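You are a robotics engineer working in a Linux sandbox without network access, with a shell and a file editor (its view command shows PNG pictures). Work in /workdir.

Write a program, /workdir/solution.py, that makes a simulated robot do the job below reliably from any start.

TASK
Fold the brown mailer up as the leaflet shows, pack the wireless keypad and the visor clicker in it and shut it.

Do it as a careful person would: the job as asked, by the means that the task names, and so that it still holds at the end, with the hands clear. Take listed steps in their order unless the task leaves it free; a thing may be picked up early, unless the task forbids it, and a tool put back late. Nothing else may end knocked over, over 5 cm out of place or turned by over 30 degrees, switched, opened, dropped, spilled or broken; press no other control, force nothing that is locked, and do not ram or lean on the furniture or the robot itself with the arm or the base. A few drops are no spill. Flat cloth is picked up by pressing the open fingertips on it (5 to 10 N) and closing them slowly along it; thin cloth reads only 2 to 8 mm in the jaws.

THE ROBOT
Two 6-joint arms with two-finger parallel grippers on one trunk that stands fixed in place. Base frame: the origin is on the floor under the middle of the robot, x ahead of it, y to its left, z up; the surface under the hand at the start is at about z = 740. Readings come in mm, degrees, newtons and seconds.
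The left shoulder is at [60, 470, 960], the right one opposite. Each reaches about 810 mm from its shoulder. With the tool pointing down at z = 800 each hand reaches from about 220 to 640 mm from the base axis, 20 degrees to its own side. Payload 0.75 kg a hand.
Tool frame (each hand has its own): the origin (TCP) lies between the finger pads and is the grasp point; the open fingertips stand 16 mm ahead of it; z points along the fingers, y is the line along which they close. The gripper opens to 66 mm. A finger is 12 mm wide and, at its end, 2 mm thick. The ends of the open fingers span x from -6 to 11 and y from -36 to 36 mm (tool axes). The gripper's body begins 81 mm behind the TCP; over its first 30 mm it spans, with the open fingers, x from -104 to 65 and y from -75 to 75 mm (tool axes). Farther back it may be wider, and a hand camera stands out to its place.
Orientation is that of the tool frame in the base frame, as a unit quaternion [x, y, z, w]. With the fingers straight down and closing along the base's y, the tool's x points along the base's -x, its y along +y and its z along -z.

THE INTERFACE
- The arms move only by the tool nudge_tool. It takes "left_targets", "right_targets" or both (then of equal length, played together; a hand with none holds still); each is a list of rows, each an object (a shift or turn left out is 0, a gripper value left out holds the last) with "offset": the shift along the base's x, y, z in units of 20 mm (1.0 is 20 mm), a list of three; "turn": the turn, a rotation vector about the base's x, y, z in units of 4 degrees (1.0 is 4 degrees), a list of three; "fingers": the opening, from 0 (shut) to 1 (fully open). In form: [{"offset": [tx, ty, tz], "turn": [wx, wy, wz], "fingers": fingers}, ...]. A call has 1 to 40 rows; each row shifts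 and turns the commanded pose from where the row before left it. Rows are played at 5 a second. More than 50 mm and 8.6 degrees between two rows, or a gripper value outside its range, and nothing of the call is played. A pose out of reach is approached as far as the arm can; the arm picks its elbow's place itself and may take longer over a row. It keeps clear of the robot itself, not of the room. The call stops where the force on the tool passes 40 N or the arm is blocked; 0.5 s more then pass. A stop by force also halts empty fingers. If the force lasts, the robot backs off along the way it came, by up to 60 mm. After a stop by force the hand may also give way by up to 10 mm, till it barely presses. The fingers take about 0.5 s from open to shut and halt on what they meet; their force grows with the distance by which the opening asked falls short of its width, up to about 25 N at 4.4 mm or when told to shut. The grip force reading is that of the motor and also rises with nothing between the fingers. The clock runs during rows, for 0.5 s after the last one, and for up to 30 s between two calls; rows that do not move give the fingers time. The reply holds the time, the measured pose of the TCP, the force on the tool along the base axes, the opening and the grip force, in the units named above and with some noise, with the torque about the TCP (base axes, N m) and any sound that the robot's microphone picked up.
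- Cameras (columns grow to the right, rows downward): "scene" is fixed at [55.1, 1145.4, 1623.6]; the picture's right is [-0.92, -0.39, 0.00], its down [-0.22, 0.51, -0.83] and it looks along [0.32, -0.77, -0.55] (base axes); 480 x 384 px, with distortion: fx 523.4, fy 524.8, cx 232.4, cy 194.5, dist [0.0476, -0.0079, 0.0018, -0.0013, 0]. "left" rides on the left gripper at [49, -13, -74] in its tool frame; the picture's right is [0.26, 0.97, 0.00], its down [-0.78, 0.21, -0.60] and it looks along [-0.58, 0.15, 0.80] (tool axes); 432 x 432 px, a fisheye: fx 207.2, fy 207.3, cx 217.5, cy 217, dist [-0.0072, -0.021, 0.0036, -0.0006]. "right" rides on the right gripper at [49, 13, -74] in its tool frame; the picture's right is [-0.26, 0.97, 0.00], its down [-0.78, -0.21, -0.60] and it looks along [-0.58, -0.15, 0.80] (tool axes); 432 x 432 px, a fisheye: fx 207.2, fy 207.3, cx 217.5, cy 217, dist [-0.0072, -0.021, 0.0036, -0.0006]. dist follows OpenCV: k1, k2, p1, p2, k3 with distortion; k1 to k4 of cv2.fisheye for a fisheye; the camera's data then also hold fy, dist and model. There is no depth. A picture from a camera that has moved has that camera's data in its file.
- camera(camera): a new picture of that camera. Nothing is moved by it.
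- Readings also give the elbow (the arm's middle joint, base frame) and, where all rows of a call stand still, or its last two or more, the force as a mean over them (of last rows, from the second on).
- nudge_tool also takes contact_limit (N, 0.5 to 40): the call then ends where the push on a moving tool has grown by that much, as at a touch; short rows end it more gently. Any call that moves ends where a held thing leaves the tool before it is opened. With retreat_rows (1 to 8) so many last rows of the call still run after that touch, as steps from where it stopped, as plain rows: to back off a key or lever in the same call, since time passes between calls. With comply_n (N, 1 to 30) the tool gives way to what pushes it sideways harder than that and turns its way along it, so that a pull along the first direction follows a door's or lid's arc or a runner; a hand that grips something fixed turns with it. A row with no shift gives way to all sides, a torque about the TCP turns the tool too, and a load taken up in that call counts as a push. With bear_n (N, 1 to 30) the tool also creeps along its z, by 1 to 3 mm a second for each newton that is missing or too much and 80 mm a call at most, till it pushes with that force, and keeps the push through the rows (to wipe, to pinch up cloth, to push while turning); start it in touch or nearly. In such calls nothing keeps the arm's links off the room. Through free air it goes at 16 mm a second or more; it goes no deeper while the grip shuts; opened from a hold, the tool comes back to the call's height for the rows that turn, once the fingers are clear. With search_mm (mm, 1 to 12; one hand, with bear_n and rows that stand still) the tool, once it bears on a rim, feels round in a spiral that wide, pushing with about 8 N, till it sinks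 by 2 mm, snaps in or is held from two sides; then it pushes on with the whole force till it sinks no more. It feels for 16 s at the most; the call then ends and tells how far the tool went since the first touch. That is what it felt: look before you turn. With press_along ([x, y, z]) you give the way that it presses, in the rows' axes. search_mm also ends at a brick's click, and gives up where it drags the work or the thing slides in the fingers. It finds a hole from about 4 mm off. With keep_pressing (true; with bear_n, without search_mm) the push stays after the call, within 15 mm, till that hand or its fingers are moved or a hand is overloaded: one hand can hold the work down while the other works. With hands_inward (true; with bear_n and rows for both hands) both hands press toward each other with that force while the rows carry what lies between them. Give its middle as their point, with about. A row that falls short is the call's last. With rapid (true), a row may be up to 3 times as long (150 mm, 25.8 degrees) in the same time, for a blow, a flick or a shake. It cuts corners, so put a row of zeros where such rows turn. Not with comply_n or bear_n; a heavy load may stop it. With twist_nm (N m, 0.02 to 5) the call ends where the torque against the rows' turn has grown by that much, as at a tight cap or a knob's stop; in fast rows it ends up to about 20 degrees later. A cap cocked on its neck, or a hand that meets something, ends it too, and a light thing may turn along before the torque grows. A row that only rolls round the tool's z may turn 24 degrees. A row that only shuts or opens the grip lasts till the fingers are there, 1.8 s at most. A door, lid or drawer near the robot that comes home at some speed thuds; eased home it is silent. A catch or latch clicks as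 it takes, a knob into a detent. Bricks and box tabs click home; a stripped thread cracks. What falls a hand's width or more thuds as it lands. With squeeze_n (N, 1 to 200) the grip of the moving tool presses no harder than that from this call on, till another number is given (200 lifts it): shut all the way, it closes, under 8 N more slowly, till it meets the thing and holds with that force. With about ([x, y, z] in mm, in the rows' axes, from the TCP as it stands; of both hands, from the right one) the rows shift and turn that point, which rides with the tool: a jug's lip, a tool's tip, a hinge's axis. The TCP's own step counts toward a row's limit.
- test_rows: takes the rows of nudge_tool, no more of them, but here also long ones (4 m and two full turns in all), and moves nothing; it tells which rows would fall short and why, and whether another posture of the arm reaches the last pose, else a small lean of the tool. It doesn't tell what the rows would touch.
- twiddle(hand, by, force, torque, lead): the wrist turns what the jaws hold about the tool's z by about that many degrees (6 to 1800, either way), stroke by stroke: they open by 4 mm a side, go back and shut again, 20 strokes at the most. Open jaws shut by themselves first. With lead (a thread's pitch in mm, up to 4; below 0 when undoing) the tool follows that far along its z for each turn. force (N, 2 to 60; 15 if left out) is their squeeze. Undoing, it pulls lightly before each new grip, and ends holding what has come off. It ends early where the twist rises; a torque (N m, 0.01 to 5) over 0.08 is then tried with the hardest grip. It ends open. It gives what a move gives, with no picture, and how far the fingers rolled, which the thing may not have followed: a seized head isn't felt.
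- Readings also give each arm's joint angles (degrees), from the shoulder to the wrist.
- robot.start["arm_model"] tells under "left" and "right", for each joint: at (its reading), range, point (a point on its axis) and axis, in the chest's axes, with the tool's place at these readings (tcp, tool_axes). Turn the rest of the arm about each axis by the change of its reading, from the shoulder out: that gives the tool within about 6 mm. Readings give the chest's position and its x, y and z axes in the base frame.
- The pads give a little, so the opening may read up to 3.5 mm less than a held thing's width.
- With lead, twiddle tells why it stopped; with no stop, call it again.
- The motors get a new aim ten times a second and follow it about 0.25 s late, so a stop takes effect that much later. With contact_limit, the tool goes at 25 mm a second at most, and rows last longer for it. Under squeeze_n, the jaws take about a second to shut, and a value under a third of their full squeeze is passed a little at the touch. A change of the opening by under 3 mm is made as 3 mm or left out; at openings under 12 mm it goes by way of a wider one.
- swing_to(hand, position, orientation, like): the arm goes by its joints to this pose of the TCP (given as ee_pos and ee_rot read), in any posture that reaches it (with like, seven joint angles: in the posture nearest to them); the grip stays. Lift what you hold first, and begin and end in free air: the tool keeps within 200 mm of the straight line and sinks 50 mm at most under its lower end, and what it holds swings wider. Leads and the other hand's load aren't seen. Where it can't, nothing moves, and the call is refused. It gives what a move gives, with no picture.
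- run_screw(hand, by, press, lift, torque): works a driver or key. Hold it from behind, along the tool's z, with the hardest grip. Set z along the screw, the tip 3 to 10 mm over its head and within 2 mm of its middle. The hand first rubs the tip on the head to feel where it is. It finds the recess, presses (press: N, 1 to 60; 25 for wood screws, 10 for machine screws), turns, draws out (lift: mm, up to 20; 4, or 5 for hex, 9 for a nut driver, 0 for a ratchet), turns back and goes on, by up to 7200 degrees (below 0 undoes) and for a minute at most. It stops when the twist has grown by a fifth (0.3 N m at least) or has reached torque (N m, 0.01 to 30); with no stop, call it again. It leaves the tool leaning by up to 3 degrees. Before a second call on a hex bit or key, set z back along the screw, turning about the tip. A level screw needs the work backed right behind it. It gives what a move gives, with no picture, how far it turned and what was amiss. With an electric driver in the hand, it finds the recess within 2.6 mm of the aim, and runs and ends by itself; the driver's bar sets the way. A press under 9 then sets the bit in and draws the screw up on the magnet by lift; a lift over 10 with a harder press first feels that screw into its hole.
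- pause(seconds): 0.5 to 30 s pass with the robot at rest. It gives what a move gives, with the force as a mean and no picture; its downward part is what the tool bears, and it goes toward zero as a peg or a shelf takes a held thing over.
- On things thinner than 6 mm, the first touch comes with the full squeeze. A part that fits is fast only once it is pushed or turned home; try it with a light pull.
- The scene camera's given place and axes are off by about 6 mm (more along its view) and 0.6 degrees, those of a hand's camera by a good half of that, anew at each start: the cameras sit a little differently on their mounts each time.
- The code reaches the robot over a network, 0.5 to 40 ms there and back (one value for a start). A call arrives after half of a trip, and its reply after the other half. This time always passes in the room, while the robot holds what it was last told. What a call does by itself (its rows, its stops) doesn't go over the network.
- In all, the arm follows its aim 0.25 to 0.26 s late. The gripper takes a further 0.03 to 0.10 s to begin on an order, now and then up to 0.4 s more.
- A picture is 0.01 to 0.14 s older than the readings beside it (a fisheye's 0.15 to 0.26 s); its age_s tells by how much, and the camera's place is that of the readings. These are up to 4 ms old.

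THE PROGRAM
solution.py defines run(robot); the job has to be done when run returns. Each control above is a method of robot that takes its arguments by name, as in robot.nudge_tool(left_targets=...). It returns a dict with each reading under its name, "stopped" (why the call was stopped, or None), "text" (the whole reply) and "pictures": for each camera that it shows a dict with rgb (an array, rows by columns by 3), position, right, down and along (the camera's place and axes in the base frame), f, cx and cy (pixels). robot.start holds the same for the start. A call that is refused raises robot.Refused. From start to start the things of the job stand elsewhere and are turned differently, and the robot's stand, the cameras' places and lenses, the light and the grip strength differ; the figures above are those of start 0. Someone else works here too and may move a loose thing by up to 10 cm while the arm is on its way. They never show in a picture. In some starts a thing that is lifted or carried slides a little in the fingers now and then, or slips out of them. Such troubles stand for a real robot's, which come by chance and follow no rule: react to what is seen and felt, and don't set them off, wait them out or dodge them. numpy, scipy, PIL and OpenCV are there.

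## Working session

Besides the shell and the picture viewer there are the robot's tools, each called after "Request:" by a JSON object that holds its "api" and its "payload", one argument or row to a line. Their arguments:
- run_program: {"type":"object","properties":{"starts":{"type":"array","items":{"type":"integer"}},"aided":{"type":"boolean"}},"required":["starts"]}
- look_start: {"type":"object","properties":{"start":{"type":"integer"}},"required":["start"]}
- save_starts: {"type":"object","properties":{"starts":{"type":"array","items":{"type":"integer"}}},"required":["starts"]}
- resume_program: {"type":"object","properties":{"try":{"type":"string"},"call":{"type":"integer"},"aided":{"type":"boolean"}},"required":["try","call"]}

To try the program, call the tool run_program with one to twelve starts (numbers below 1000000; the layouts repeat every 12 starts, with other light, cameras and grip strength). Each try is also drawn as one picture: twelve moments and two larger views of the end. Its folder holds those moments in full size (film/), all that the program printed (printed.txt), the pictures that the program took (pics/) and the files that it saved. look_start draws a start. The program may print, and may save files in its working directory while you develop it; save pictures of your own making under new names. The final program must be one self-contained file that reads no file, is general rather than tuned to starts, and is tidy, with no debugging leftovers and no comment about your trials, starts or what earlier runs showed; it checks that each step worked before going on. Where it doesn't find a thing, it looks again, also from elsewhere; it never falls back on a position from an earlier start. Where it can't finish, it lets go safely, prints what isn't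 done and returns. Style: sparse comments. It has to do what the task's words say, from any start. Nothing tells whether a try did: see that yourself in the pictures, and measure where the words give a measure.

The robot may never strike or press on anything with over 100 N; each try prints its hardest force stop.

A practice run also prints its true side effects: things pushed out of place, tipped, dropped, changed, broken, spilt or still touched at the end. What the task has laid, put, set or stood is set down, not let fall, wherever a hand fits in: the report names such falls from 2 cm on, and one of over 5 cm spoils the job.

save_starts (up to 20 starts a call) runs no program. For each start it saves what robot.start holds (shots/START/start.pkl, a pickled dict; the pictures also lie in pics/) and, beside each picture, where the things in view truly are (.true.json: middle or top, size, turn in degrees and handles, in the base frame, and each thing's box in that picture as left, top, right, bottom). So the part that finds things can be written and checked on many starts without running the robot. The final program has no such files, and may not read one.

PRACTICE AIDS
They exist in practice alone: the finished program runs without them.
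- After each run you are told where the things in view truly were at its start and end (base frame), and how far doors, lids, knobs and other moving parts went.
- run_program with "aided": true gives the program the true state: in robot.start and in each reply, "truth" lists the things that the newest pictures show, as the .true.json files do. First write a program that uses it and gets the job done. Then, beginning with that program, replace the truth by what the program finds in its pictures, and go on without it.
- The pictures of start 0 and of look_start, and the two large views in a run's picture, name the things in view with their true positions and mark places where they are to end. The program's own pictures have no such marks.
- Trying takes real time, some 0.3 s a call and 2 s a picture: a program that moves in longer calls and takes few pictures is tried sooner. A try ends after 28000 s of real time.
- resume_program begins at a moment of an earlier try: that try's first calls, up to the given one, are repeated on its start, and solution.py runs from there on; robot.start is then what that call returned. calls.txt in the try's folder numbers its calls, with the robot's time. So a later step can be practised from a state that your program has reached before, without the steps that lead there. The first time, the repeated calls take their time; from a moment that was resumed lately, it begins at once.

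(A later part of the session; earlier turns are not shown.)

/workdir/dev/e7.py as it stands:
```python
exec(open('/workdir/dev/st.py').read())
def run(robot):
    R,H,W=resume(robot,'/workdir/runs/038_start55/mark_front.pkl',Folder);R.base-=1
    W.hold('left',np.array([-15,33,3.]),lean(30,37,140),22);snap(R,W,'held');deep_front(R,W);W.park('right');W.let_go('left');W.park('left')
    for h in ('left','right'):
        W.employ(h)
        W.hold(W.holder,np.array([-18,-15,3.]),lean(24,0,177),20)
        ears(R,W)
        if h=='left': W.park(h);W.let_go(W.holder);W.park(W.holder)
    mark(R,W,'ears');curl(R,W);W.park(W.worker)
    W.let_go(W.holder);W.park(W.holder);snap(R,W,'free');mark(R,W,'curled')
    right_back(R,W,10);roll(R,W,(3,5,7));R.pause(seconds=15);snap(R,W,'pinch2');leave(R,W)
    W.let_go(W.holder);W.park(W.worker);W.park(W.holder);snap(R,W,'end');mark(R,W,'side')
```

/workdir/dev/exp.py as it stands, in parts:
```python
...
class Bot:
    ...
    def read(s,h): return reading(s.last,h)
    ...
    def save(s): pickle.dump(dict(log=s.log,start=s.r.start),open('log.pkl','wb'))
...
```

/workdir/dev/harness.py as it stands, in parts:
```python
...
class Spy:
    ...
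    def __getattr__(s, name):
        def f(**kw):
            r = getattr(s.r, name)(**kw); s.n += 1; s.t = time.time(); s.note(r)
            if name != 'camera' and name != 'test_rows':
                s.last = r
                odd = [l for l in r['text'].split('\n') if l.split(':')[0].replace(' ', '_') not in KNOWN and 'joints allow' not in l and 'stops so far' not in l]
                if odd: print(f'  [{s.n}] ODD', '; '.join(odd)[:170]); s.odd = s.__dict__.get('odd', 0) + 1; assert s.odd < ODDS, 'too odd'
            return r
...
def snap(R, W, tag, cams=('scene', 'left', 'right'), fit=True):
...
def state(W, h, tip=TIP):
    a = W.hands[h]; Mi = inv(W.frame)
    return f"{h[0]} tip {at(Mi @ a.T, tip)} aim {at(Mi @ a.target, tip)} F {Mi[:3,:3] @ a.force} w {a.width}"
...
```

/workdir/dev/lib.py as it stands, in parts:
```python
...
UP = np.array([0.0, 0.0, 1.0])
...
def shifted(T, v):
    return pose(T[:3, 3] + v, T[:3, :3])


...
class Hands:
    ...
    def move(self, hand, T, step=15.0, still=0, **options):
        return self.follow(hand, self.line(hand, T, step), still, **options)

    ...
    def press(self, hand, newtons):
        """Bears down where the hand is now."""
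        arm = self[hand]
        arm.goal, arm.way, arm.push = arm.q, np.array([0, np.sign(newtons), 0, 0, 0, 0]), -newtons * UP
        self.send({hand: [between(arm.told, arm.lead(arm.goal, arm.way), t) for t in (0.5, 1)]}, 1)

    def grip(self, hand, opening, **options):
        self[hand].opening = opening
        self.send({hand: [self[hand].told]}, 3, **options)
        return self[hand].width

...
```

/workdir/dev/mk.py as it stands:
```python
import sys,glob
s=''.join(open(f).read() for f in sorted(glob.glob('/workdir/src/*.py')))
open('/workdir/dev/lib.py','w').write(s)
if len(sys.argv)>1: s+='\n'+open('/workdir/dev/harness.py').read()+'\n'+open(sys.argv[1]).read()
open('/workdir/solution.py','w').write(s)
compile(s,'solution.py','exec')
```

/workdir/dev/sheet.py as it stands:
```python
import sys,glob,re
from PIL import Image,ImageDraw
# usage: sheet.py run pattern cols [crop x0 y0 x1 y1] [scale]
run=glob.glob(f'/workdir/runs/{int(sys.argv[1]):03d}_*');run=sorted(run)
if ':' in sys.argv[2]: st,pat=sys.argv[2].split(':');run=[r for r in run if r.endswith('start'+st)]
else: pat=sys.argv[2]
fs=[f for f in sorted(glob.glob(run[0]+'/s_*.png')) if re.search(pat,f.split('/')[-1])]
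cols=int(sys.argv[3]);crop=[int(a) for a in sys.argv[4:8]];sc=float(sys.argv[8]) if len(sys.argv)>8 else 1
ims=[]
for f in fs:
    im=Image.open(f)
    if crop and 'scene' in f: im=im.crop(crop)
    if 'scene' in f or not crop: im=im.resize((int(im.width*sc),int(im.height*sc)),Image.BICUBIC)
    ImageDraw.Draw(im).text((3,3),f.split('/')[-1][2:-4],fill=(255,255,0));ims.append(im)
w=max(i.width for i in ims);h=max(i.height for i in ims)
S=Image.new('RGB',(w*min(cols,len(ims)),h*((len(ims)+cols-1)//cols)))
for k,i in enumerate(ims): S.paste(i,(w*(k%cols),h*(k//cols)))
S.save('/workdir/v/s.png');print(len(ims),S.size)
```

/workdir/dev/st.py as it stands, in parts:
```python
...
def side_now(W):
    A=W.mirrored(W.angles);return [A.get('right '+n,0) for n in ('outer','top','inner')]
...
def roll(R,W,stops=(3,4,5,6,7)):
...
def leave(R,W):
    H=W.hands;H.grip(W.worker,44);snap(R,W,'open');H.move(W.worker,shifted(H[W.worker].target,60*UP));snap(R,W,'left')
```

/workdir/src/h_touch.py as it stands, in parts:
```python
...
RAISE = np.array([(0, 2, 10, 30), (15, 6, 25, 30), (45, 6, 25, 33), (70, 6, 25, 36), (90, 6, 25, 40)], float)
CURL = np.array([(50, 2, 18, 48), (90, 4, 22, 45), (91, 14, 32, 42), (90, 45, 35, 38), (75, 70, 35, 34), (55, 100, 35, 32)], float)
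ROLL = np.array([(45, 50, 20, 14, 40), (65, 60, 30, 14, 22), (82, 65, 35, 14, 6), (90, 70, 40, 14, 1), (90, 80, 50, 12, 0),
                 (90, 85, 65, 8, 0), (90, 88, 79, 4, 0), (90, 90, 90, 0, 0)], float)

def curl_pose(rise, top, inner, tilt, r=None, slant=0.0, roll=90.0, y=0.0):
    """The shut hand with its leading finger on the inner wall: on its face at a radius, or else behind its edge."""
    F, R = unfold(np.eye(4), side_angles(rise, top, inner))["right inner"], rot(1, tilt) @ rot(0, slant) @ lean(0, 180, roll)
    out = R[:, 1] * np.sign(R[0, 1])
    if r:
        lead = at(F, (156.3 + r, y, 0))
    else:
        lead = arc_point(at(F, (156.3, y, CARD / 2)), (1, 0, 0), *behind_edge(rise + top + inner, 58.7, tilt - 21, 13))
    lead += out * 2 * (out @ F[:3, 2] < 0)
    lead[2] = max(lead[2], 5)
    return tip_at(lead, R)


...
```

```bash
cd /workdir && cat src/a_geom.py src/b_model.py src/f_shape.py
```

```text
import cv2
import numpy as np
from numpy.linalg import inv, norm
from scipy.ndimage import gaussian_filter, map_coordinates
from scipy.optimize import least_squares
from scipy.spatial import ConvexHull
from scipy.spatial.transform import Rotation

TABLE = 740.0
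HANDS = ("left", "right")
SIDE = {"left": -1, "right": 1}
OTHER = {"left": "right", "right": "left"}
UP = np.array([0.0, 0.0, 1.0])


class Trouble(Exception):
    """A step that could not be done."""


# ---------------------------------------------------------------- geometry

def pose(p=(0, 0, 0), R=np.eye(3)):
    T = np.eye(4)
    T[:3, :3], T[:3, 3] = R, p
    return T


def unit(v):
    v = np.asarray(v, float)
    return v / (norm(v, axis=-1, keepdims=True) + 1e-12)


def sin(deg):
    return np.sin(np.radians(deg))


def cos(deg):
    return np.cos(np.radians(deg))


def heading(v):
    return np.degrees(np.arctan2(v[1], v[0]))


def wrap(deg):
    return (deg + 180) % 360 - 180


def rot(axis, deg):
    R, i, j = np.eye(3), (axis + 1) % 3, (axis + 2) % 3
    R[i, i] = R[j, j] = cos(deg)
    R[j, i], R[i, j] = sin(deg), -sin(deg)
    return R


def turn(vector):
    return cv2.Rodrigues(np.radians(np.asarray(vector, float)))[0]


def turn_of(R):
    return Rotation.from_matrix(R[:3, :3]).as_rotvec(degrees=True)


def aim(z, y):
    z, y = unit(z), np.asarray(y, float)
    y = unit(y - z * (y @ z))
    return np.array([np.cross(y, z), y, z]).T


def at(T, points):
    return np.asarray(points, float) @ T[:3, :3].T + T[:3, 3]


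def small(x):
    return pose(x[:3], turn(x[3:6]))


def on_table(x, y, yaw):
    return pose((x, y, TABLE), rot(2, yaw))


def shifted(T, v):
    return pose(T[:3, 3] + v, T[:3, :3])


def between(A, B, t):
    R = turn(t * turn_of(B[:3, :3] @ A[:3, :3].T)) @ A[:3, :3]
    return pose(A[:3, 3] + t * (B[:3, 3] - A[:3, 3]), R)


DOWN = aim((0, 0, -1), (0, 1, 0))


# -------------------------------------------------------------- kinematics

Q_LOW = np.array([-175.0, -104, 2, -175, -105, -175])
Q_HIGH = np.array([175.0, 70, 178, 175, 126, 175])
FLANGE = aim((1, 0, 0), (0, 1, 0))
UPPER_ARM = np.hypot(60, 300)


def shoulder(hand):
    return np.array([60.0, -470.0 * SIDE[hand], 960.0])


def chain(hand, q):
    """The tool's pose, and a point and the axis of each joint."""
    s, p, R = SIDE[hand], shoulder(hand), np.eye(3)
    links = ((2, s, q[0], (0, 0, 0)), (1, 1, q[1], (60, 0, 300)), (1, 1, q[2] - 90, (200, 0, 0)),
             (0, s, q[3], (100, 0, 0)), (1, 1, q[4], (105, 0, 0)), (0, s, q[5], (95, 0, 0)))
    points, axes = [], []
    for axis, sign, angle, link in links:
        points.append(p)
        axes.append(sign * R[:, axis])
        R = R @ rot(axis, sign * angle)
        p = p + R @ link
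    return pose(p, R @ FLANGE), np.array(points), np.array(axes)


def forward(hand, q):
    return chain(hand, q)[0]


def postures(hand, T):
    """Both wrist postures that give this pose, whatever the joints' ranges."""
    s, w = SIDE[hand], T[:3, 3] - 200 * T[:3, 2] - shoulder(hand)
    r, d = np.hypot(w[0], w[1]), norm(w)
    if not 20 < d < UPPER_ARM + 299.9:
        return []
    lean = 90 - heading((r, w[2])) - np.degrees(np.arccos((UPPER_ARM ** 2 + d * d - 9e4) / (2 * UPPER_ARM * d)))
    q2 = lean - heading((300, 60))
    dip = heading((r - UPPER_ARM * sin(lean), UPPER_ARM * cos(lean) - w[2]))
    R = (rot(2, heading(w)) @ rot(1, dip)).T @ T[:3, :3] @ FLANGE.T
    bend = np.degrees(np.arccos(np.clip(R[0, 0], -1, 1)))
    return [np.array([s * heading(w), q2, dip + 90 - q2, s * heading((-k * R[2, 0], k * R[1, 0])), k * bend,
                      s * heading((k * R[0, 2], k * R[0, 1]))]) for k in (1, -1)]


# ----------------------------------------------------------------- cameras

class View:
    """One picture with its lens and its place."""

    def __init__(self, picture):
        self.rgb = np.asarray(picture["rgb"])
        self.lens = picture
        self.fisheye = picture.get("model") == "fisheye"
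        self.dist = np.array(picture.get("dist", np.zeros(5)), float)
        self.focus = np.array([picture["f"], picture.get("fy", picture["f"])])
        self.centre = np.array([picture["cx"], picture["cy"]])
        u, _, v = np.linalg.svd(np.array([picture["right"], picture["down"], picture["along"]], float).T)
        self.given = pose(picture["position"], u @ v)
        self.T = self.given
        self.smooth = gaussian_filter(self.rgb.astype(np.float32), (0.6, 0.6, 0))
        self.light = self.smooth.mean(2)
        self.white = np.percentile(self.light, 85)
        self.warm = (self.smooth[..., 0] - self.smooth[..., 2]) / (3 * self.light + 0.1 * self.white)

    def project(self, points, T=None):
        T = self.T if T is None else T
        Q, d = (np.asarray(points, float) - T[:3, 3]) @ T[:3, :3], self.dist
        if self.fisheye:
            r = np.hypot(Q[..., 0], Q[..., 1]) + 1e-9
            a = np.minimum(np.arctan2(r, Q[..., 2]), 1.7)
            b = a * a
            xy = Q[..., :2] * (a * (1 + b * (d[0] + b * (d[1] + b * (d[2] + b * d[3])))) / r)[..., None]
        else:
            x, y = np.moveaxis(np.clip(Q[..., :2] / np.maximum(Q[..., 2:], 1), -1.2, 1.2), -1, 0)
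            b = x * x + y * y
            k = 1 + b * (d[0] + b * (d[1] + b * d[4]))
            xy = np.stack([x * k + 2 * d[2] * x * y + d[3] * (b + 2 * x * x),
                           y * k + d[2] * (b + 2 * y * y) + 2 * d[3] * x * y], -1)
        return xy * self.focus + self.centre

    def rays(self, pixels, T=None):
        T = self.T if T is None else T
        want = (np.asarray(pixels, float) - self.centre) / self.focus
        xy = want.copy()
        for _ in range(7):
            r = norm(xy, axis=-1, keepdims=True) + 1e-9
            D = np.concatenate([xy * np.sin(r) / r, np.cos(r)] if self.fisheye else [xy, np.ones_like(r)], -1)
            xy += want - (self.project(100 * D, np.eye(4)) - self.centre) / self.focus
        return unit(D) @ T[:3, :3].T

    def inside(self, pixels, border=3):
        ok = np.all((pixels > border) & (pixels < np.array(self.light.shape[::-1]) - 1 - border), -1)
        return ok & (norm(pixels - self.centre, axis=-1) < 218 - border) if self.fisheye else ok

    def sample(self, layer, pixels):
        return map_coordinates(layer, [pixels[..., 1], pixels[..., 0]], order=1, mode="nearest")


# -------------------------------------------------------------- the mailer
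# Its frame lies on the table under the middle of the floor panel: x to the right, y toward the lid.

CARD = 3.0
HALF_X, HALF_Y, WALL = 88.5, 56.5, 61.0


def both_halves(half):
    return half + [(-x, y) for x, y in reversed(half)]


def blank():
    """Panel name: parent, a point of its crease, the way it lies from there, its outline."""
    panels = {
        "floor": (None, (0, 0), (0, 1), both_halves([(88.5, -56.5), (88.5, 56.5)])),
        "front": ("floor", (0, -56.5), (0, -1), both_halves([(85, -117.3), (85, -56.5)])),
        "back": ("floor", (0, 56.5), (0, 1), both_halves([(85, 56.5), (85, 117.5)])),
        "lid": ("back", (0, 117.5), (0, 1), both_halves([(77, 117.5), (77, 227)])),
        "tuck": ("lid", (0, 227), (0, 1), both_halves([(72, 227), (72, 264), (69.5, 273), (63, 279.5), (54, 282)])),
    }
    ear = [(85, 59), (133, 59), (137, 63), (137, 99.5), (113, 114.5), (85, 114.5)]
    wing = [(77, 120), (90, 123), (102, 130), (112, 139.5), (121, 151.5), (128, 166), (128, 202.5), (77, 221.5)]
    for hand, s in SIDE.items():
        for name, parent, x, outline in (
                ("front ear", "front", 85, [(x, -y) for x, y in reversed(ear)]),
                ("back ear", "back", 85, ear),
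                ("outer", "floor", 88.5, [(88.5, -57.7), (149.3, -57.7), (149.3, 57.7), (88.5, 57.7)]),
                ("top", hand + " outer", 149.3, [(149.3, -53.7), (156.3, -53.7), (156.3, 53.7), (149.3, 53.7)]),
                ("inner", hand + " top", 156.3, [(156.3, -53.7), (215, -51.7), (215, 51.7), (156.3, 53.7)]),
                ("wing", "lid", 77, wing)):
            panels[hand + " " + name] = (parent, (s * x, 0), (s, 0), [(s * a, b) for a, b in outline[::s]])
    return {name: (parent, np.array([*crease, CARD / 2]), np.array([*way, 0.0]), np.array(outline, float))
            for name, (parent, crease, way, outline) in panels.items()}


PANELS = blank()
CREASES = [name for name in PANELS if name != "floor"]


def unfold(M, angles):
    """For each panel, the transform from the flat blank to where it is now."""
    frames = {"floor": M}
    for name in CREASES:
        parent, crease, way, _ = PANELS[name]
        R = turn(np.cross(way, UP) * angles.get(name, 0.0))
        frames[name] = frames[parent] @ pose(crease - R @ crease, R)
    return frames


def rim_samples(step=5.0):
    """Points along each panel's outline: the panel, the point, the outward normal."""
    rows = []
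    for k, (_, _, _, outline) in enumerate(PANELS.values()):
        for a, b in zip(outline, np.roll(outline, -1, 0)):
            n, out = int(norm(b - a) / step), unit((b[1] - a[1], a[0] - b[0]))
            rows += [(k, *(a + (b - a) * (i + 0.5) / n), CARD / 2, *out, 0) for i in range(n)]
    rows = np.array(rows)
    return rows[:, 0].astype(int), rows[:, 1:4], rows[:, 4:7]


RIM_PANEL, RIM_POINT, RIM_OUT = rim_samples()


def depth_in(outline, xy):
    """How far points lie inside a convex outline."""
    edge = np.roll(outline, -1, 0) - outline
    out = unit(edge[:, ::-1] * (1, -1))
    return ((outline * out).sum(1) - xy @ out.T).min(-1)


def cast(frames, eye, rays, grow=0.0):
    """For each ray, the distance to the first panel that it meets, and that panel's number."""
    best, which = np.full(len(rays), np.inf), np.full(len(rays), -1)
    for k, name in enumerate(PANELS):
        F = frames[name]
        o, d = (eye - F[:3, 3]) @ F[:3, :3], rays @ F[:3, :3]
        t = (CARD / 2 - o[2]) / np.where(np.abs(d[:, 2]) < 1e-6, 1e-6, d[:, 2])
        hit = (t > 0) & (t < best) & (depth_in(PANELS[name][3], o[:2] + t[:, None] * d[:, :2]) > -grow)
        best[hit], which[hit] = t[hit], k
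    return best, which


# ------------------------------------------------------- the hand's shape

class Solid:
    """A convex body, from slices (z, x from, x to, y from, y to)."""

    def __init__(self, *slices, step=15.0):
        rings = np.array([[(a, c, z), (b, c, z), (b, d, z), (a, d, z)] for z, a, b, c, d in slices], float)
        self.slices, corners = slices, rings.reshape(-1, 3)
        self.low, self.high = corners.min(0), corners.max(0)
        self.planes = np.unique(ConvexHull(corners).equations.round(3), axis=0)
        edges = [*zip(corners, np.roll(rings, 1, 1).reshape(-1, 3)), *zip(corners[:-4], corners[4:])]
        self.points = np.unique(np.vstack([np.linspace(a, b, int(norm(b - a) / step) + 2) for a, b in edges]), axis=0)

    def gap(self, T, points):
        """The least distance to the points, up to FAR."""
        P = (points - T[:3, 3]) @ T[:3, :3]
        P = P[((P > self.low - FAR) & (P < self.high + FAR)).all(1)]
        return (P @ self.planes[:, :3].T + self.planes[:, 3]).max(1, initial=-np.inf).min(initial=FAR)


FAR = 30.0
FINGER = Solid((16, -3, 8, 0, 2), (0, -6.5, 11.5, 0, 8.5), (-25, -15.5, 21, 0, 18), (-52, -26, 31.5, 1, 26),
               (-73, -17, 25, 3, 25), step=8.0)
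BODY = [Solid((-72, -14, 25, -76, 76), (-101, -14, 25, -76, 76)),
        Solid((-72, 25, 62, -24, 24), (-83, 25, 67, -24, 24), (-93, 25, 60, -24, 24)),
        Solid((-80, -37, 20, -20, 20), (-135, -37, 20, -22, 22), (-230, -30, 30, -32, 32)),
        Solid((-98, -112, -106, -23, 23), (-120, -123, -37, -23, 23), (-143, -78, -37, -23, 23))]
FOREARM = Solid((0, -32, 32, -35, 35), (330, -32, 32, -35, 35), step=25.0)
TIP = np.array([2.5, 0, 16])


def hand_parts(T, opening):
    """The hand's solids with their poses; the two fingers come first."""
    return [(FINGER, T @ pose((0, s * opening / 2, 0), np.diag([1.0, s, 1]))) for s in (1, -1)] + [(b, T) for b in BODY]


def arm_parts(arm, q, opening=None):
    T, joints, axes = chain(arm.hand, q + arm.error[:6])
    forearm = pose(joints[4] + arm.error[6:9], aim(joints[2] - joints[4], axes[4]))
    return hand_parts(shifted(T, arm.error[6:9]), arm.opening if opening is None else opening) + [(FOREARM, forearm)]


def surface(solids):
    return np.vstack([at(T, solid.points) for solid, T in solids])


def gap_to(solids, points):
    return min(solid.gap(T, points) for solid, T in solids)


def gap_between(A, B):
    return min(gap_to(A, surface(B)), gap_to(B, surface(A)))


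def card_samples(step=8.0):
    rows = {}
    for k, (name, (_, _, _, outline)) in enumerate(PANELS.items()):
        low, high = outline.min(0), outline.max(0)
        grid = np.stack(np.meshgrid(*[np.arange(a + 3, b, step) for a, b in zip(low, high)]), -1).reshape(-1, 2)
        xy = np.vstack([grid[depth_in(outline, grid) > 2], outline, RIM_POINT[RIM_PANEL == k, :2]])
        rows[name] = np.c_[xy, np.full(len(xy), CARD / 2)]
    return rows


CARD_POINTS = card_samples()


def card_points(frames, without=()):
    return np.vstack([at(frames[name], P) for name, P in CARD_POINTS.items() if name not in without])


def lean(tilt, toward, roll=0):
    """The tool, tilted to point toward a heading. Unrolled, its camera is below and its fingers close across."""
    return rot(2, toward) @ rot(1, -tilt) @ DOWN @ rot(2, roll)


def tip_at(point, R, tip=TIP):
    return pose(point - R @ tip, R)


def tip_against(point, way, R, opening=0.0, finger=0):
    """The pose in which a fingertip, or both, pushing along a way just meets the face through a point."""
    ys = [s * (opening / 2 + t) for s in ([finger] if finger else [1, -1]) for t in (0, 2)]
    corners = np.array([(x, y, 16) for x in (-3, 8) for y in ys]) @ R.T
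    middle = corners.mean(0)
    return pose(point - middle - way * ((corners - middle) @ way).max(), R)
```

```bash
cd /workdir && python3 - <<'E'
s=open('dev/e7.py').read()
s=s.replace("roll(R,W,(3,5,7));R.pause(seconds=15);snap(R,W,'pinch2');leave(R,W)","roll(R,W,(3,5,7));seat(R,W);leave(R,W)")
s+='''
def seat(R,W):
    H=W.hands;h=W.worker
    def done(tag):
        print(state(W,h));snap(R,W,tag,('scene',h));return side_now(W)[1]>86
    T0=H[h].target
    for N in (14,28):
        H.press(h,N)
        if done(f'A{N}'): return H.press(h,0)
    H.press(h,0)
    for sq,N in ((14,26),(8,26),(8,26),(18,32)):
        H.grip(h,16);H.move(h,shifted(T0,8*UP));H.grip(h,0,squeeze_n=sq);R.pause(seconds=1);done('regrip')
        for k in range(2): H.press(h,N)
        if done(f'B{sq}'): return H.press(h,0)
        H.press(h,0)
'''
open('dev/e7.py','w').write(s)
s=open('dev/harness.py').read()
s=s.replace("if odd: print(f'  [{s.n}] ODD', '; '.join(odd)[:170]); s.odd = s.__dict__.get('odd', 0) + 1;","if odd: print(f'  [{s.n}] ODD', '; '.join(odd)[:170]); s.odd = s.__dict__.get('odd', 0) + bool(r['stopped']);")
open('dev/harness.py','w').write(s)
E
python3 dev/mk.py dev/e7.py && echo built
```

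```text
built
```

Request:
{"api": "resume_program", "payload": {
  "try": "038_start55",
  "call": 307,
  "aided": true
}}

```text
start 55: the program ran to its end; ended at 787 s after 248 calls; force stops 0; side effects: none; picture: runs/048_start55/film.png
truly, at the start (base frame, mm): brown mailer middle [315.0, 5.0, 741.0], turned -84.0 degrees; wireless keypad middle [530.0, -281.0, 749.0], turned -144.0 degrees; brown mailer inside top [319.0, 5.0, 743.0], turned -84.0 degrees; visor clicker middle [429.0, 254.0, 748.0], turned 108.0 degrees; brown mailer right back ear middle [411.0, -96.0, 741.0], turned to 0.0 degrees (shut 90.0, open 0.0); brown mailer right wall top middle [330.0, -148.0, 741.0], turned to 0.0 degrees (shut 90.0, open 0.0); brown mailer right inner wall middle [333.0, -181.0, 741.0], turned to 0.0 degrees (shut 90.0, open 0.0); brown mailer right outer wall middle [327.0, -114.0, 741.0], turned to -0.0 degrees (shut 90.0, open 0.0); brown mailer right lid wing middle [497.0, -77.0, 741.0], turned to 0.0 degrees (shut 90.0, open 0.0); brown mailer right front ear middle [240.0, -113.0, 741.0], turned to -0.0 degrees (shut 90.0, open 0.0); brown mailer back wall middle [401.0, 13.0, 741.0], turned to -0.0 degrees (shut 90.0, open 0.0); brown mailer lid middle [486.0, 22.0, 741.0], turned to -0.0 degrees (shut 90.0, open 0.0); brown mailer front wall middle [228.0, -4.0, 741.0], turned to 0.0 degrees (shut 90.0, open 0.0); brown mailer left outer wall middle [303.0, 123.0, 741.0], turned to -0.0 degrees (shut 90.0, open 0.0); brown mailer left front ear middle [219.0, 105.0, 741.0], turned to -0.0 degrees (shut 90.0, open 0.0); brown mailer left wall top middle [300.0, 157.0, 741.0], turned to 0.0 degrees (shut 90.0, open 0.0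)
truly, at the end (base frame, mm): brown mailer middle [386.0, -31.0, 741.0], turned -91.0 degrees; wireless keypad middle [344.0, -420.0, 749.0], turned -144.0 degrees; brown mailer inside top [390.0, -31.0, 743.0], turned -91.0 degrees; visor clicker middle [429.0, 254.0, 748.0], turned 108.0 degrees; brown mailer right lid wing middle [470.0, -132.0, 854.0], turned to -1.4 degrees (shut 90.0, open 0.0); brown mailer right wall top middle [384.0, -156.0, 793.0], turned to 55.9 degrees (shut 90.0, open 0.0); brown mailer right inner wall middle [385.0, -131.0, 813.0], turned to 37.3 degrees (shut 90.0, open 0.0); brown mailer left lid wing middle [473.0, 67.0, 854.0], turned to -0.0 degrees (shut 90.0, open 0.0); brown mailer tuck flap middle [492.0, -33.0, 933.0], turned to -0.0 degrees (shut 90.0, open 0.0); brown mailer right outer wall middle [384.0, -139.0, 766.0], turned to 51.6 degrees (shut 90.0, open 0.0); brown mailer right back ear middle [424.0, -119.0, 776.0], turned to 84.1 degrees (shut 90.0, open 0.0); mailer leaflet middle [659.0, 360.0, 873.0], turned -89.0 degrees; brown mailer left inner wall middle [389.0, 155.0, 743.0], turned to 0.0 degrees (shut 90.0, open 0.0); brown mailer right front ear middle [353.0, -117.0, 771.0], turned to 85.7 degrees (shut 90.0, open 0.0); brown mailer lid middle [471.0, -32.0, 854.0], turned to -0.7 degrees (shut 90.0, open 0.0); brown mailer left wall top middle [388.0, 122.0, 742.0], turned to 0.4 degrees (shut 90.0, open 0.0)
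truly, parts that move: brown mailer right back ear turns from 90 (shut) to 0 (open) degrees: 0 at the start, 0 to 142.3 on the way, 84.1 at the end; brown mailer right wall top turns from 90 (shut) to 0 (open) degrees: 0 at the start, 0 to 98 on the way, 55.9 at the end; brown mailer right inner wall turns from 90 (shut) to 0 (open) degrees: 0 at the start, 0 to 68.4 on the way, 37.3 at the end; brown mailer right outer wall turns from 90 (shut) to 0 (open) degrees: -0 at the start, -0.1 to 90.7 on the way, 51.6 at the end; brown mailer right lid wing turns from 90 (shut) to 0 (open) degrees: 0 at the start, -1.5 to 0 on the way, -1.4 at the end; brown mailer right front ear turns from 90 (shut) to 0 (open) degrees: -0 at the start, -75.1 to 144.2 on the way, 85.7 at the end; brown mailer back wall turns from 90 (shut) to 0 (open) degrees: -0 at the start, -0 to 92.3 on the way, 76.1 at the end; brown mailer lid turns from 90 (shut) to 0 (open) degrees: -0 at the start, -0.9 to -0 on the way, -0.7 at the end
[16] held: box=380,-36,-91 back=74 front=85 Lfe=-8 Ltop=1 lid=-1 Rbe=6 Rfe=-8 Rwing=-1 Rtop=1 
[26] over: front=160 Lfe=-75 Ltop=0 Rfe=-75 
[30] front: front=95 Lfe=-42 Rfe=-42 
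[57] ear: box=381,-35,-91 back=68 Lbe=81 
[70] ear: box=382,-35,-91 front=91 Lfe=84 
[99] ear: box=383,-37,-91 back=66 Rbe=84 
  [100] ODD right hand out of reach, approached as far as the arm can: row 18 (row 18: the arm would meet the robot's body; short by 4.0 mm and 0.0 degrees)
[110] ear: front=90 Rfe=85 
MARK ears call 417
touch [217.6   1.8   1.6]
in [214.3  -2.    1.9] [15.8 -6.6  9.5]
up [39.4 -1.3 49.7] 63.3650577816343
[127] hooked: Rinner=14 Rtop=0 
r tip [ 69.7  -0.  105.5] aim [ 68.6  -0.  105.3] F [ 3.8 -4.8  2. ] w 0.0
[142] raise: front=89 lid=0 Rbe=88 Rfe=89 Rinner=26 Router=87 Rtop=8 
[146] raised: Lbe=80 Rbe=84 Rfe=86 Rinner=17 Router=48 Rtop=3 
r tip [82.9 -2.4 81.2] aim [84.2 -0.  82. ] F [ 5.6 -4.9  2.7] w 0.0
[158] c1: Rbe=91 Rfe=90 Rinner=19 Router=90 Rtop=6 
r tip [76.3 -2.5 76.8] aim [77.2 -0.  79. ] F [ 7.6 -5.   6.6] w 0.0
[162] c2: Rbe=93 Rinner=32 Rtop=25 
r tip [70.4 -2.4 68.4] aim [69.  -0.  71.3] F [ 9.1 -5.8 11.4] w 0.0
[166] c3: Rbe=100 Rfe=95 Rinner=36 Router=91 Rtop=58 
r tip [79.6 -2.6 69.2] aim [83.5 -0.  65.7] F [-5.4  3.4  5.7] w 0.0
[170] c4: Rbe=86 Rfe=89 Rinner=34 Router=82 Rtop=62 
r tip [88.1 -3.2 68.4] aim [102.   -0.   53.1] F [-6.4 -3.9 28.3] w 0.0
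[174] c5: Rbe=82 Rfe=88 Rinner=29 Router=74 Rtop=68 
[178] curl: back=67 Rbe=80 Rinner=23 Router=71 Rtop=73 
[182] curled: box=383,-38,-91 back=68 Rbe=74 Rfe=86 Rinner=17 Router=51 Rtop=42 
[189] free: box=384,-38,-91 
MARK curled call 496
[205] upright: back=90 Lbe=79 Rbe=86 
r tip [67.5 -5.4 47.5] aim [67.4 -8.  46.5] F [ 6.1 -2.5  3.7] w 50.1
[216] u3: back=91 Lbe=78 Rbe=89 Rfe=89 Rinner=31 Rwing=-2 Router=86 Rtop=82 
r tip [71.9 -5.9 31.1] aim [75.1 -8.  26.9] F [ 3.4 -3.1  4.4] w 30.2
[220] u5: box=384,-36,-91 back=86 Lbe=76 lid=-1 Rinner=49 Router=89 Rtop=98 
r tip [78.1 -5.2 30.2] aim [85.  -8.  22.3] F [ 3.4 -3.8  5.3] w 19.6
[224] u7: box=385,-36,-91 Rinner=64 Rtop=97 
19.6
[228] pinch: Rinner=66 Rtop=96 
r tip [78.  -5.1 30.1] aim [77.9 -5.2 30.2] F [ 2.  -0.6 17.4] w 19.3
[231] A14: Rinner=67 Rwing=-1 Rtop=95 
[236] open: Rinner=57 Router=88 Rtop=90 
[240] left: box=386,-31,-91 back=76 Lbe=70 Louter=1 Rbe=84 Rfe=86 Rinner=37 Router=52 Rtop=56 
[248] end:  
MARK side call 555
```

```bash
cd /workdir && python3 dev/sheet.py 48 's_2(16|20|28)_.*_(right|left)' 2
```

```text
6 (864, 1296)
```

View /workdir/v/s.png

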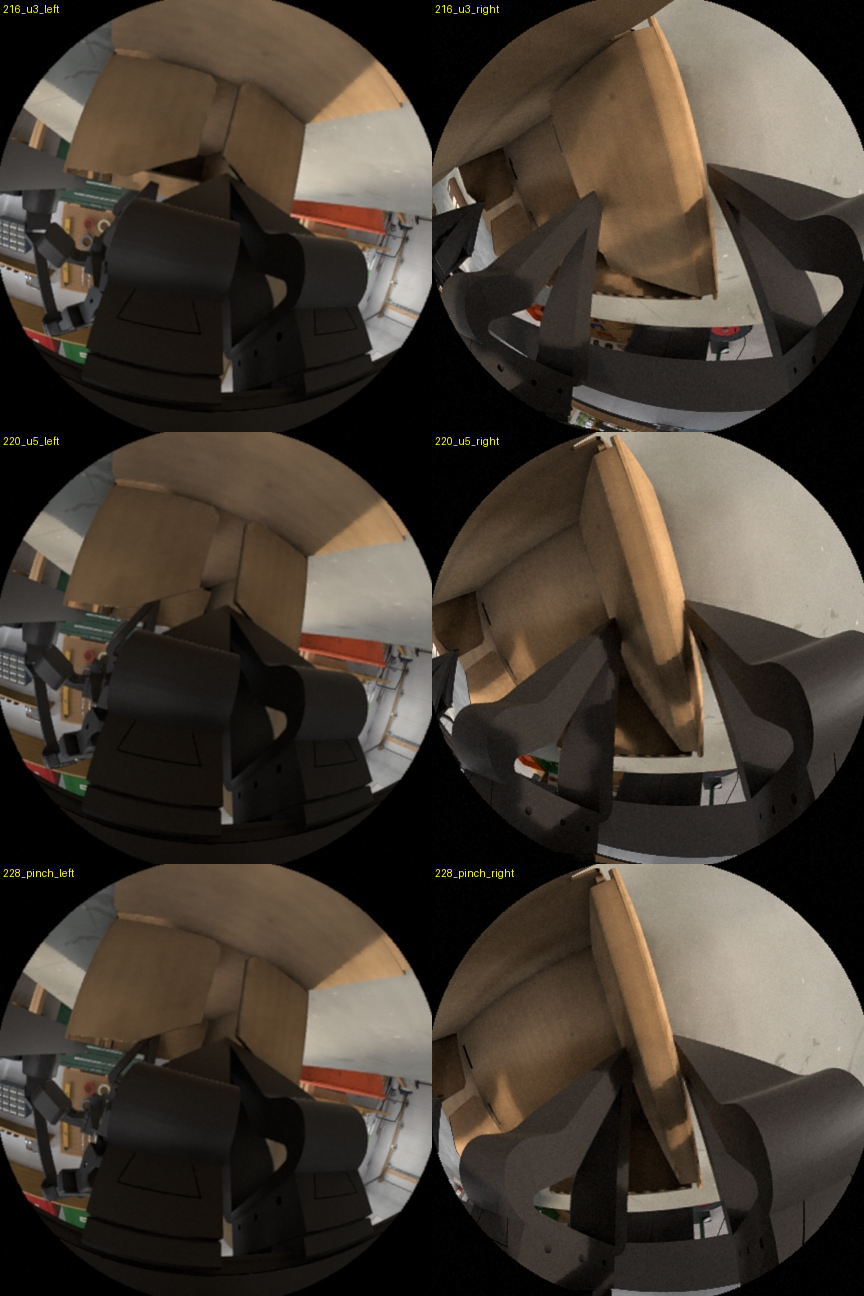

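```bash
cd /workdir && python3 - <<'E'
from PIL import Image
import glob
fs=[glob.glob('runs/048_start55/s_%s*'%p)[0] for p in ('127_hooked_right','182_curled_right','189_free_right','248_end_right','189_free_left','146_raised_right')]
S=Image.new('RGB',(648*3,648*2))
for k,f in enumerate(fs): S.paste(Image.open(f).resize((648,648),Image.BICUBIC),(648*(k%3),648*(k//3)))
S.save('v/s.png')
E
```

```text
(no output)
```

View /workdir/v/s.png

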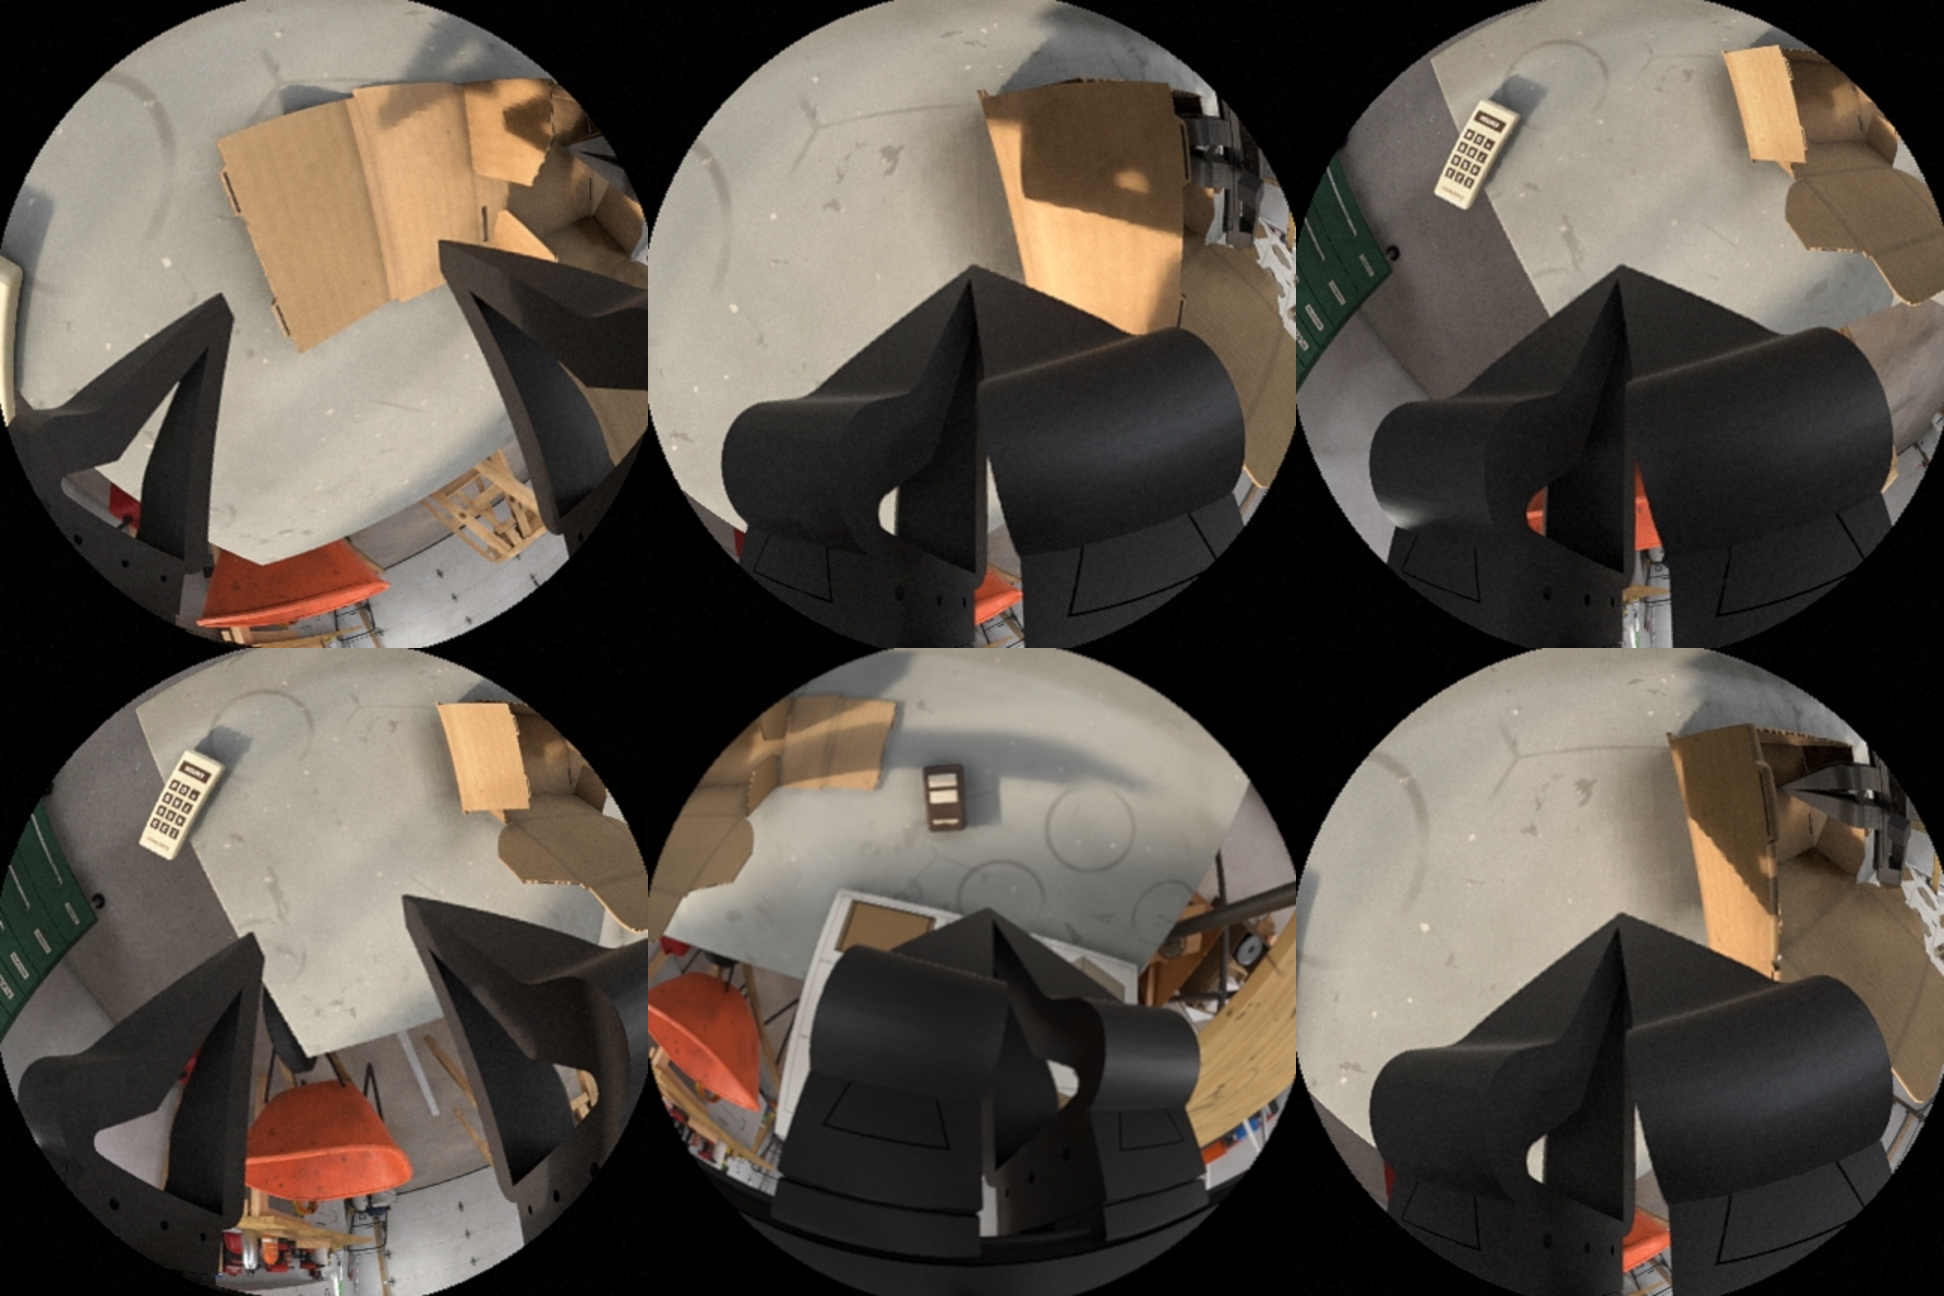

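```bash
cd /workdir && python3 - <<'E'
s=open('src/h_touch.py').read()
a=s.index("ROLL = np.array");b=s.index("\n\n\ndef curl_pose")
s=s[:a]+"""ROLL = np.array([(45, 50, 20, 14, 40), (65, 55, 35, 14, 22), (82, 56, 44, 14, 6), (90, 58, 52, 14, 1), (90, 60, 70, 12, 0),
                 (90, 62, 88, 8, 0), (90, 62, 105, 4, 0), (90, 62, 118, 0, 0)], float)"""+s[b:]
s=s.replace("(75, 70, 35, 34), (55, 100, 35, 32)]","(75, 70, 35, 34), (68, 82, 35, 33)]")
open('src/h_touch.py','w').write(s)
s=open('dev/e7.py').read()
s=s.replace("return side_now(W)[1]>86","return side_now(W)[1]>86 and sum(side_now(W))>266")
s=s.replace("    T0=H[h].target\n","""    for k in range(2):
        if H[h].width>12: H.press(h,-12);done('lift');H.press(h,0)
    T0=H[h].target
""")
open('dev/e7.py','w').write(s)
E
python3 dev/mk.py dev/e7.py && echo built
```

```text
built
```

Request:
{"api": "resume_program", "payload": {
  "try": "038_start55",
  "call": 307,
  "aided": true
}}

```text
start 55: the program ran to its end; ended at 855 s after 322 calls; force stops 0; side effects: none; picture: runs/049_start55/film.png
truly, at the start (base frame, mm): brown mailer middle [315.0, 5.0, 741.0], turned -84.0 degrees; wireless keypad middle [530.0, -281.0, 749.0], turned -144.0 degrees; brown mailer inside top [319.0, 5.0, 743.0], turned -84.0 degrees; visor clicker middle [429.0, 254.0, 748.0], turned 108.0 degrees; brown mailer right back ear middle [411.0, -96.0, 741.0], turned to 0.0 degrees (shut 90.0, open 0.0); brown mailer right wall top middle [330.0, -148.0, 741.0], turned to 0.0 degrees (shut 90.0, open 0.0); brown mailer right inner wall middle [333.0, -181.0, 741.0], turned to 0.0 degrees (shut 90.0, open 0.0); brown mailer right outer wall middle [327.0, -114.0, 741.0], turned to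 -0.0 degrees (shut 90.0, open 0.0); brown mailer right lid wing middle [497.0, -77.0, 741.0], turned to 0.0 degrees (shut 90.0, open 0.0); brown mailer right front ear middle [240.0, -113.0, 741.0], turned to -0.0 degrees (shut 90.0, open 0.0); brown mailer back wall middle [401.0, 13.0, 741.0], turned to -0.0 degrees (shut 90.0, open 0.0); brown mailer lid middle [486.0, 22.0, 741.0], turned to -0.0 degrees (shut 90.0, open 0.0); brown mailer front wall middle [228.0, -4.0, 741.0], turned to 0.0 degrees (shut 90.0, open 0.0); brown mailer left outer wall middle [303.0, 123.0, 741.0], turned to -0.0 degrees (shut 90.0, open 0.0); brown mailer left front ear middle [219.0, 105.0, 741.0], turned to -0.0 degrees (shut 90.0, open 0.0); brown mailer left wall top middle [300.0, 157.0, 741.0], turned to 0.0 degrees (shut 90.0, open 0.0)
truly, at the end (base frame, mm): brown mailer middle [384.0, -13.0, 741.0], turned -90.0 degrees; wireless keypad middle [344.0, -420.0, 749.0], turned -144.0 degrees; brown mailer inside top [388.0, -13.0, 743.0], turned -90.0 degrees; visor clicker middle [429.0, 254.0, 748.0], turned 108.0 degrees; brown mailer right lid wing middle [446.0, -113.0, 858.0], turned to -1.3 degrees (shut 90.0, open 0.0); brown mailer left lid wing middle [447.0, 86.0, 858.0], turned to -0.0 degrees (shut 90.0, open 0.0); brown mailer right wall top middle [384.0, -98.0, 803.0], turned to 88.7 degrees (shut 90.0, open 0.0); brown mailer tuck flap middle [451.0, -13.0, 939.0], turned to -0.0 degrees (shut 90.0, open 0.0); mailer leaflet middle [659.0, 360.0, 873.0], turned -89.0 degrees; brown mailer left inner wall middle [385.0, 173.0, 742.0], turned to 0.3 degrees (shut 90.0, open 0.0); brown mailer right outer wall middle [384.0, -102.0, 772.0], turned to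 89.5 degrees (shut 90.0, open 0.0); brown mailer right back ear middle [417.0, -98.0, 772.0], turned to 89.5 degrees (shut 90.0, open 0.0); brown mailer right inner wall middle [384.0, -95.0, 773.0], turned to 90.6 degrees (shut 90.0, open 0.0); brown mailer left wall top middle [385.0, 140.0, 742.0], turned to 0.5 degrees (shut 90.0, open 0.0); brown mailer lid middle [446.0, -13.0, 857.0], turned to -0.7 degrees (shut 90.0, open 0.0); brown mailer left back ear middle [418.0, 77.0, 772.0], turned to 77.6 degrees (shut 90.0, open 0.0)
truly, parts that move: brown mailer right back ear turns from 90 (shut) to 0 (open) degrees: 0 at the start, 0 to 143.1 on the way, 89.5 at the end; brown mailer right wall top turns from 90 (shut) to 0 (open) degrees: 0 at the start, 0 to 88.7 on the way, 88.7 at the end; brown mailer right inner wall turns from 90 (shut) to 0 (open) degrees: 0 at the start, 0 to 112.3 on the way, 90.6 at the end; brown mailer right outer wall turns from 90 (shut) to 0 (open) degrees: -0 at the start, -0 to 91 on the way, 89.5 at the end; brown mailer right lid wing turns from 90 (shut) to 0 (open) degrees: 0 at the start, -1.3 to 0 on the way, -1.3 at the end; brown mailer right front ear turns from 90 (shut) to 0 (open) degrees: -0 at the start, -76.9 to 145.9 on the way, 89.1 at the end; brown mailer back wall turns from 90 (shut) to 0 (open) degrees: -0 at the start, -0 to 92.5 on the way, 87.7 at the end; brown mailer lid turns from 90 (shut) to 0 (open) degrees: -0 at the start, -0.9 to -0 on the way, -0.7 at the end
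 F [ 6.4 -4.   6.5] w 0.0
[198] c2: Rbe=95 Rinner=12 Router=90 Rtop=41 
r tip [70.8 -5.6 69.4] aim [69.  -0.  71.3] F [10.5 -6.6 15.4] w 0.0
[202] c3: front=89 Rbe=101 Rfe=108 Rinner=19 Router=91 Rtop=62 
r tip [79.9 -6.2 70.7] aim [83.5 -0.  65.7] F [-3.7 -3.   8.5] w 0.0
[206] c4: Rbe=86 Rfe=89 Rinner=16 Router=84 Rtop=66 
r tip [87.8 -2.3 69. ] aim [90.1 -0.  61.6] F [-4.1  0.9  9.2] w 0.0
[210] c5: Rbe=82 Rfe=88 Rinner=14 Router=75 Rtop=76 
[214] curl: Rbe=81 Rinner=13 Router=73 Rtop=78 
[218] curled: Rbe=80 Rfe=86 Rinner=7 Router=51 Rtop=45 
[225] free: Router=50 
MARK curled call 532
[238] upright: box=384,-33,-90 back=92 Rbe=88 
r tip [68.8 -6.2 51.9] aim [67.7 -8.  47.9] F [ 8.3 -2.4  6.9] w 47.9
[250] u3: box=385,-32,-91 Lbe=82 Rbe=89 Rfe=89 Rinner=30 Router=80 Rtop=82 
  [251] ODD stopped in row 7 (right hand): the held thing left the tool; the commanded pose is now the measured one
r tip [72.  -5.  39.5] aim [72.  -5.  39.5] F [ 0.5 -0.9  0.7] w 36.4
[254] u5: box=385,-30,-91 back=91 lid=-1 Rinner=74 Router=85 Rtop=62 
r tip [75.  -6.6 39.4] aim [85.4 -8.  25.6] F [ 5.3 -3.8  4. ] w 13.7
[258] u7: box=384,-24,-91 back=90 Lbe=81 Rinner=90 Router=89 Rtop=79 
13.2
[262] pinch: TILT 1 back=83 Rinner=93 Rtop=77 
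r tip [72.7 -0.6 57. ] aim [80.6 -5.1 39.6] F [-0.2  0.3 -7.9] w 9.5
[265] lift: TILT 4 box=390,-17,-91 back=86 front=88 Lbe=86 Lfe=84 Louter=2 Rbe=90 Rinner=112 Router=90 Rtop=68 
r tip [ 84.4 -13.2  49.4] aim [ 80.7 -10.2  58.1] F [2.4 0.5 1.9] w 8.7
[269] A14: TILT 2 box=387,-19,-92 Lbe=79 Louter=1 Rinner=107 Rtop=74 | fit [ 0.1 10.6] 0.2 0.46
r tip [ 87.  -20.7  38.4] aim [ 82.  -15.5  49.4] F [-2.3  2.2 18. ] w 8.4
[272] A28: box=381,-22,-91 Lbe=78 Rinner=103 Rtop=77 
r tip [65.9  8.5 80.5] aim [74.2  2.8 65. ] F [-2.2  0.9 -3. ] w 0.0
[279] regrip: box=386,-12,-90 back=83 Louter=0 Rtop=76 
  [281] ODD heard: click, click
r tip [82.8 -4.2 66.7] aim [82.  -4.2 67. ] F [-1.2  2.9 19.5] w 0.0
[283] B14: TILT 1 box=385,-12,-90 back=87 Rinner=98 Rtop=82 
r tip [80.  -2.  74.7] aim [84.4 -2.4 65. ] F [-5.9  3.9 -2.3] w 0.0
[290] regrip: box=385,-13,-90 back=88 Rinner=97 Rtop=83 
r tip [84.3 -8.4 66.4] aim [84.3 -8.4 66.6] F [-5.3  3.7 24.5] w 0.0
[294] B8: TILT 1  
r tip [78.1  0.5 74.2] aim [84.  -2.5 65. ] F [ 2.9 -2.3  0.9] w 0.0
[301] regrip:  
r tip [79.9 -2.3 66.3] aim [79.2 -2.3 66.9] F [-3.5  3.9 19.7] w 0.0
[305] B8: TILT 1 Rinner=92 Rtop=88 
[310] open: box=384,-13,-90 Rinner=91 Rtop=89 
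[314] left:  
[322] end:  
MARK side call 629
```

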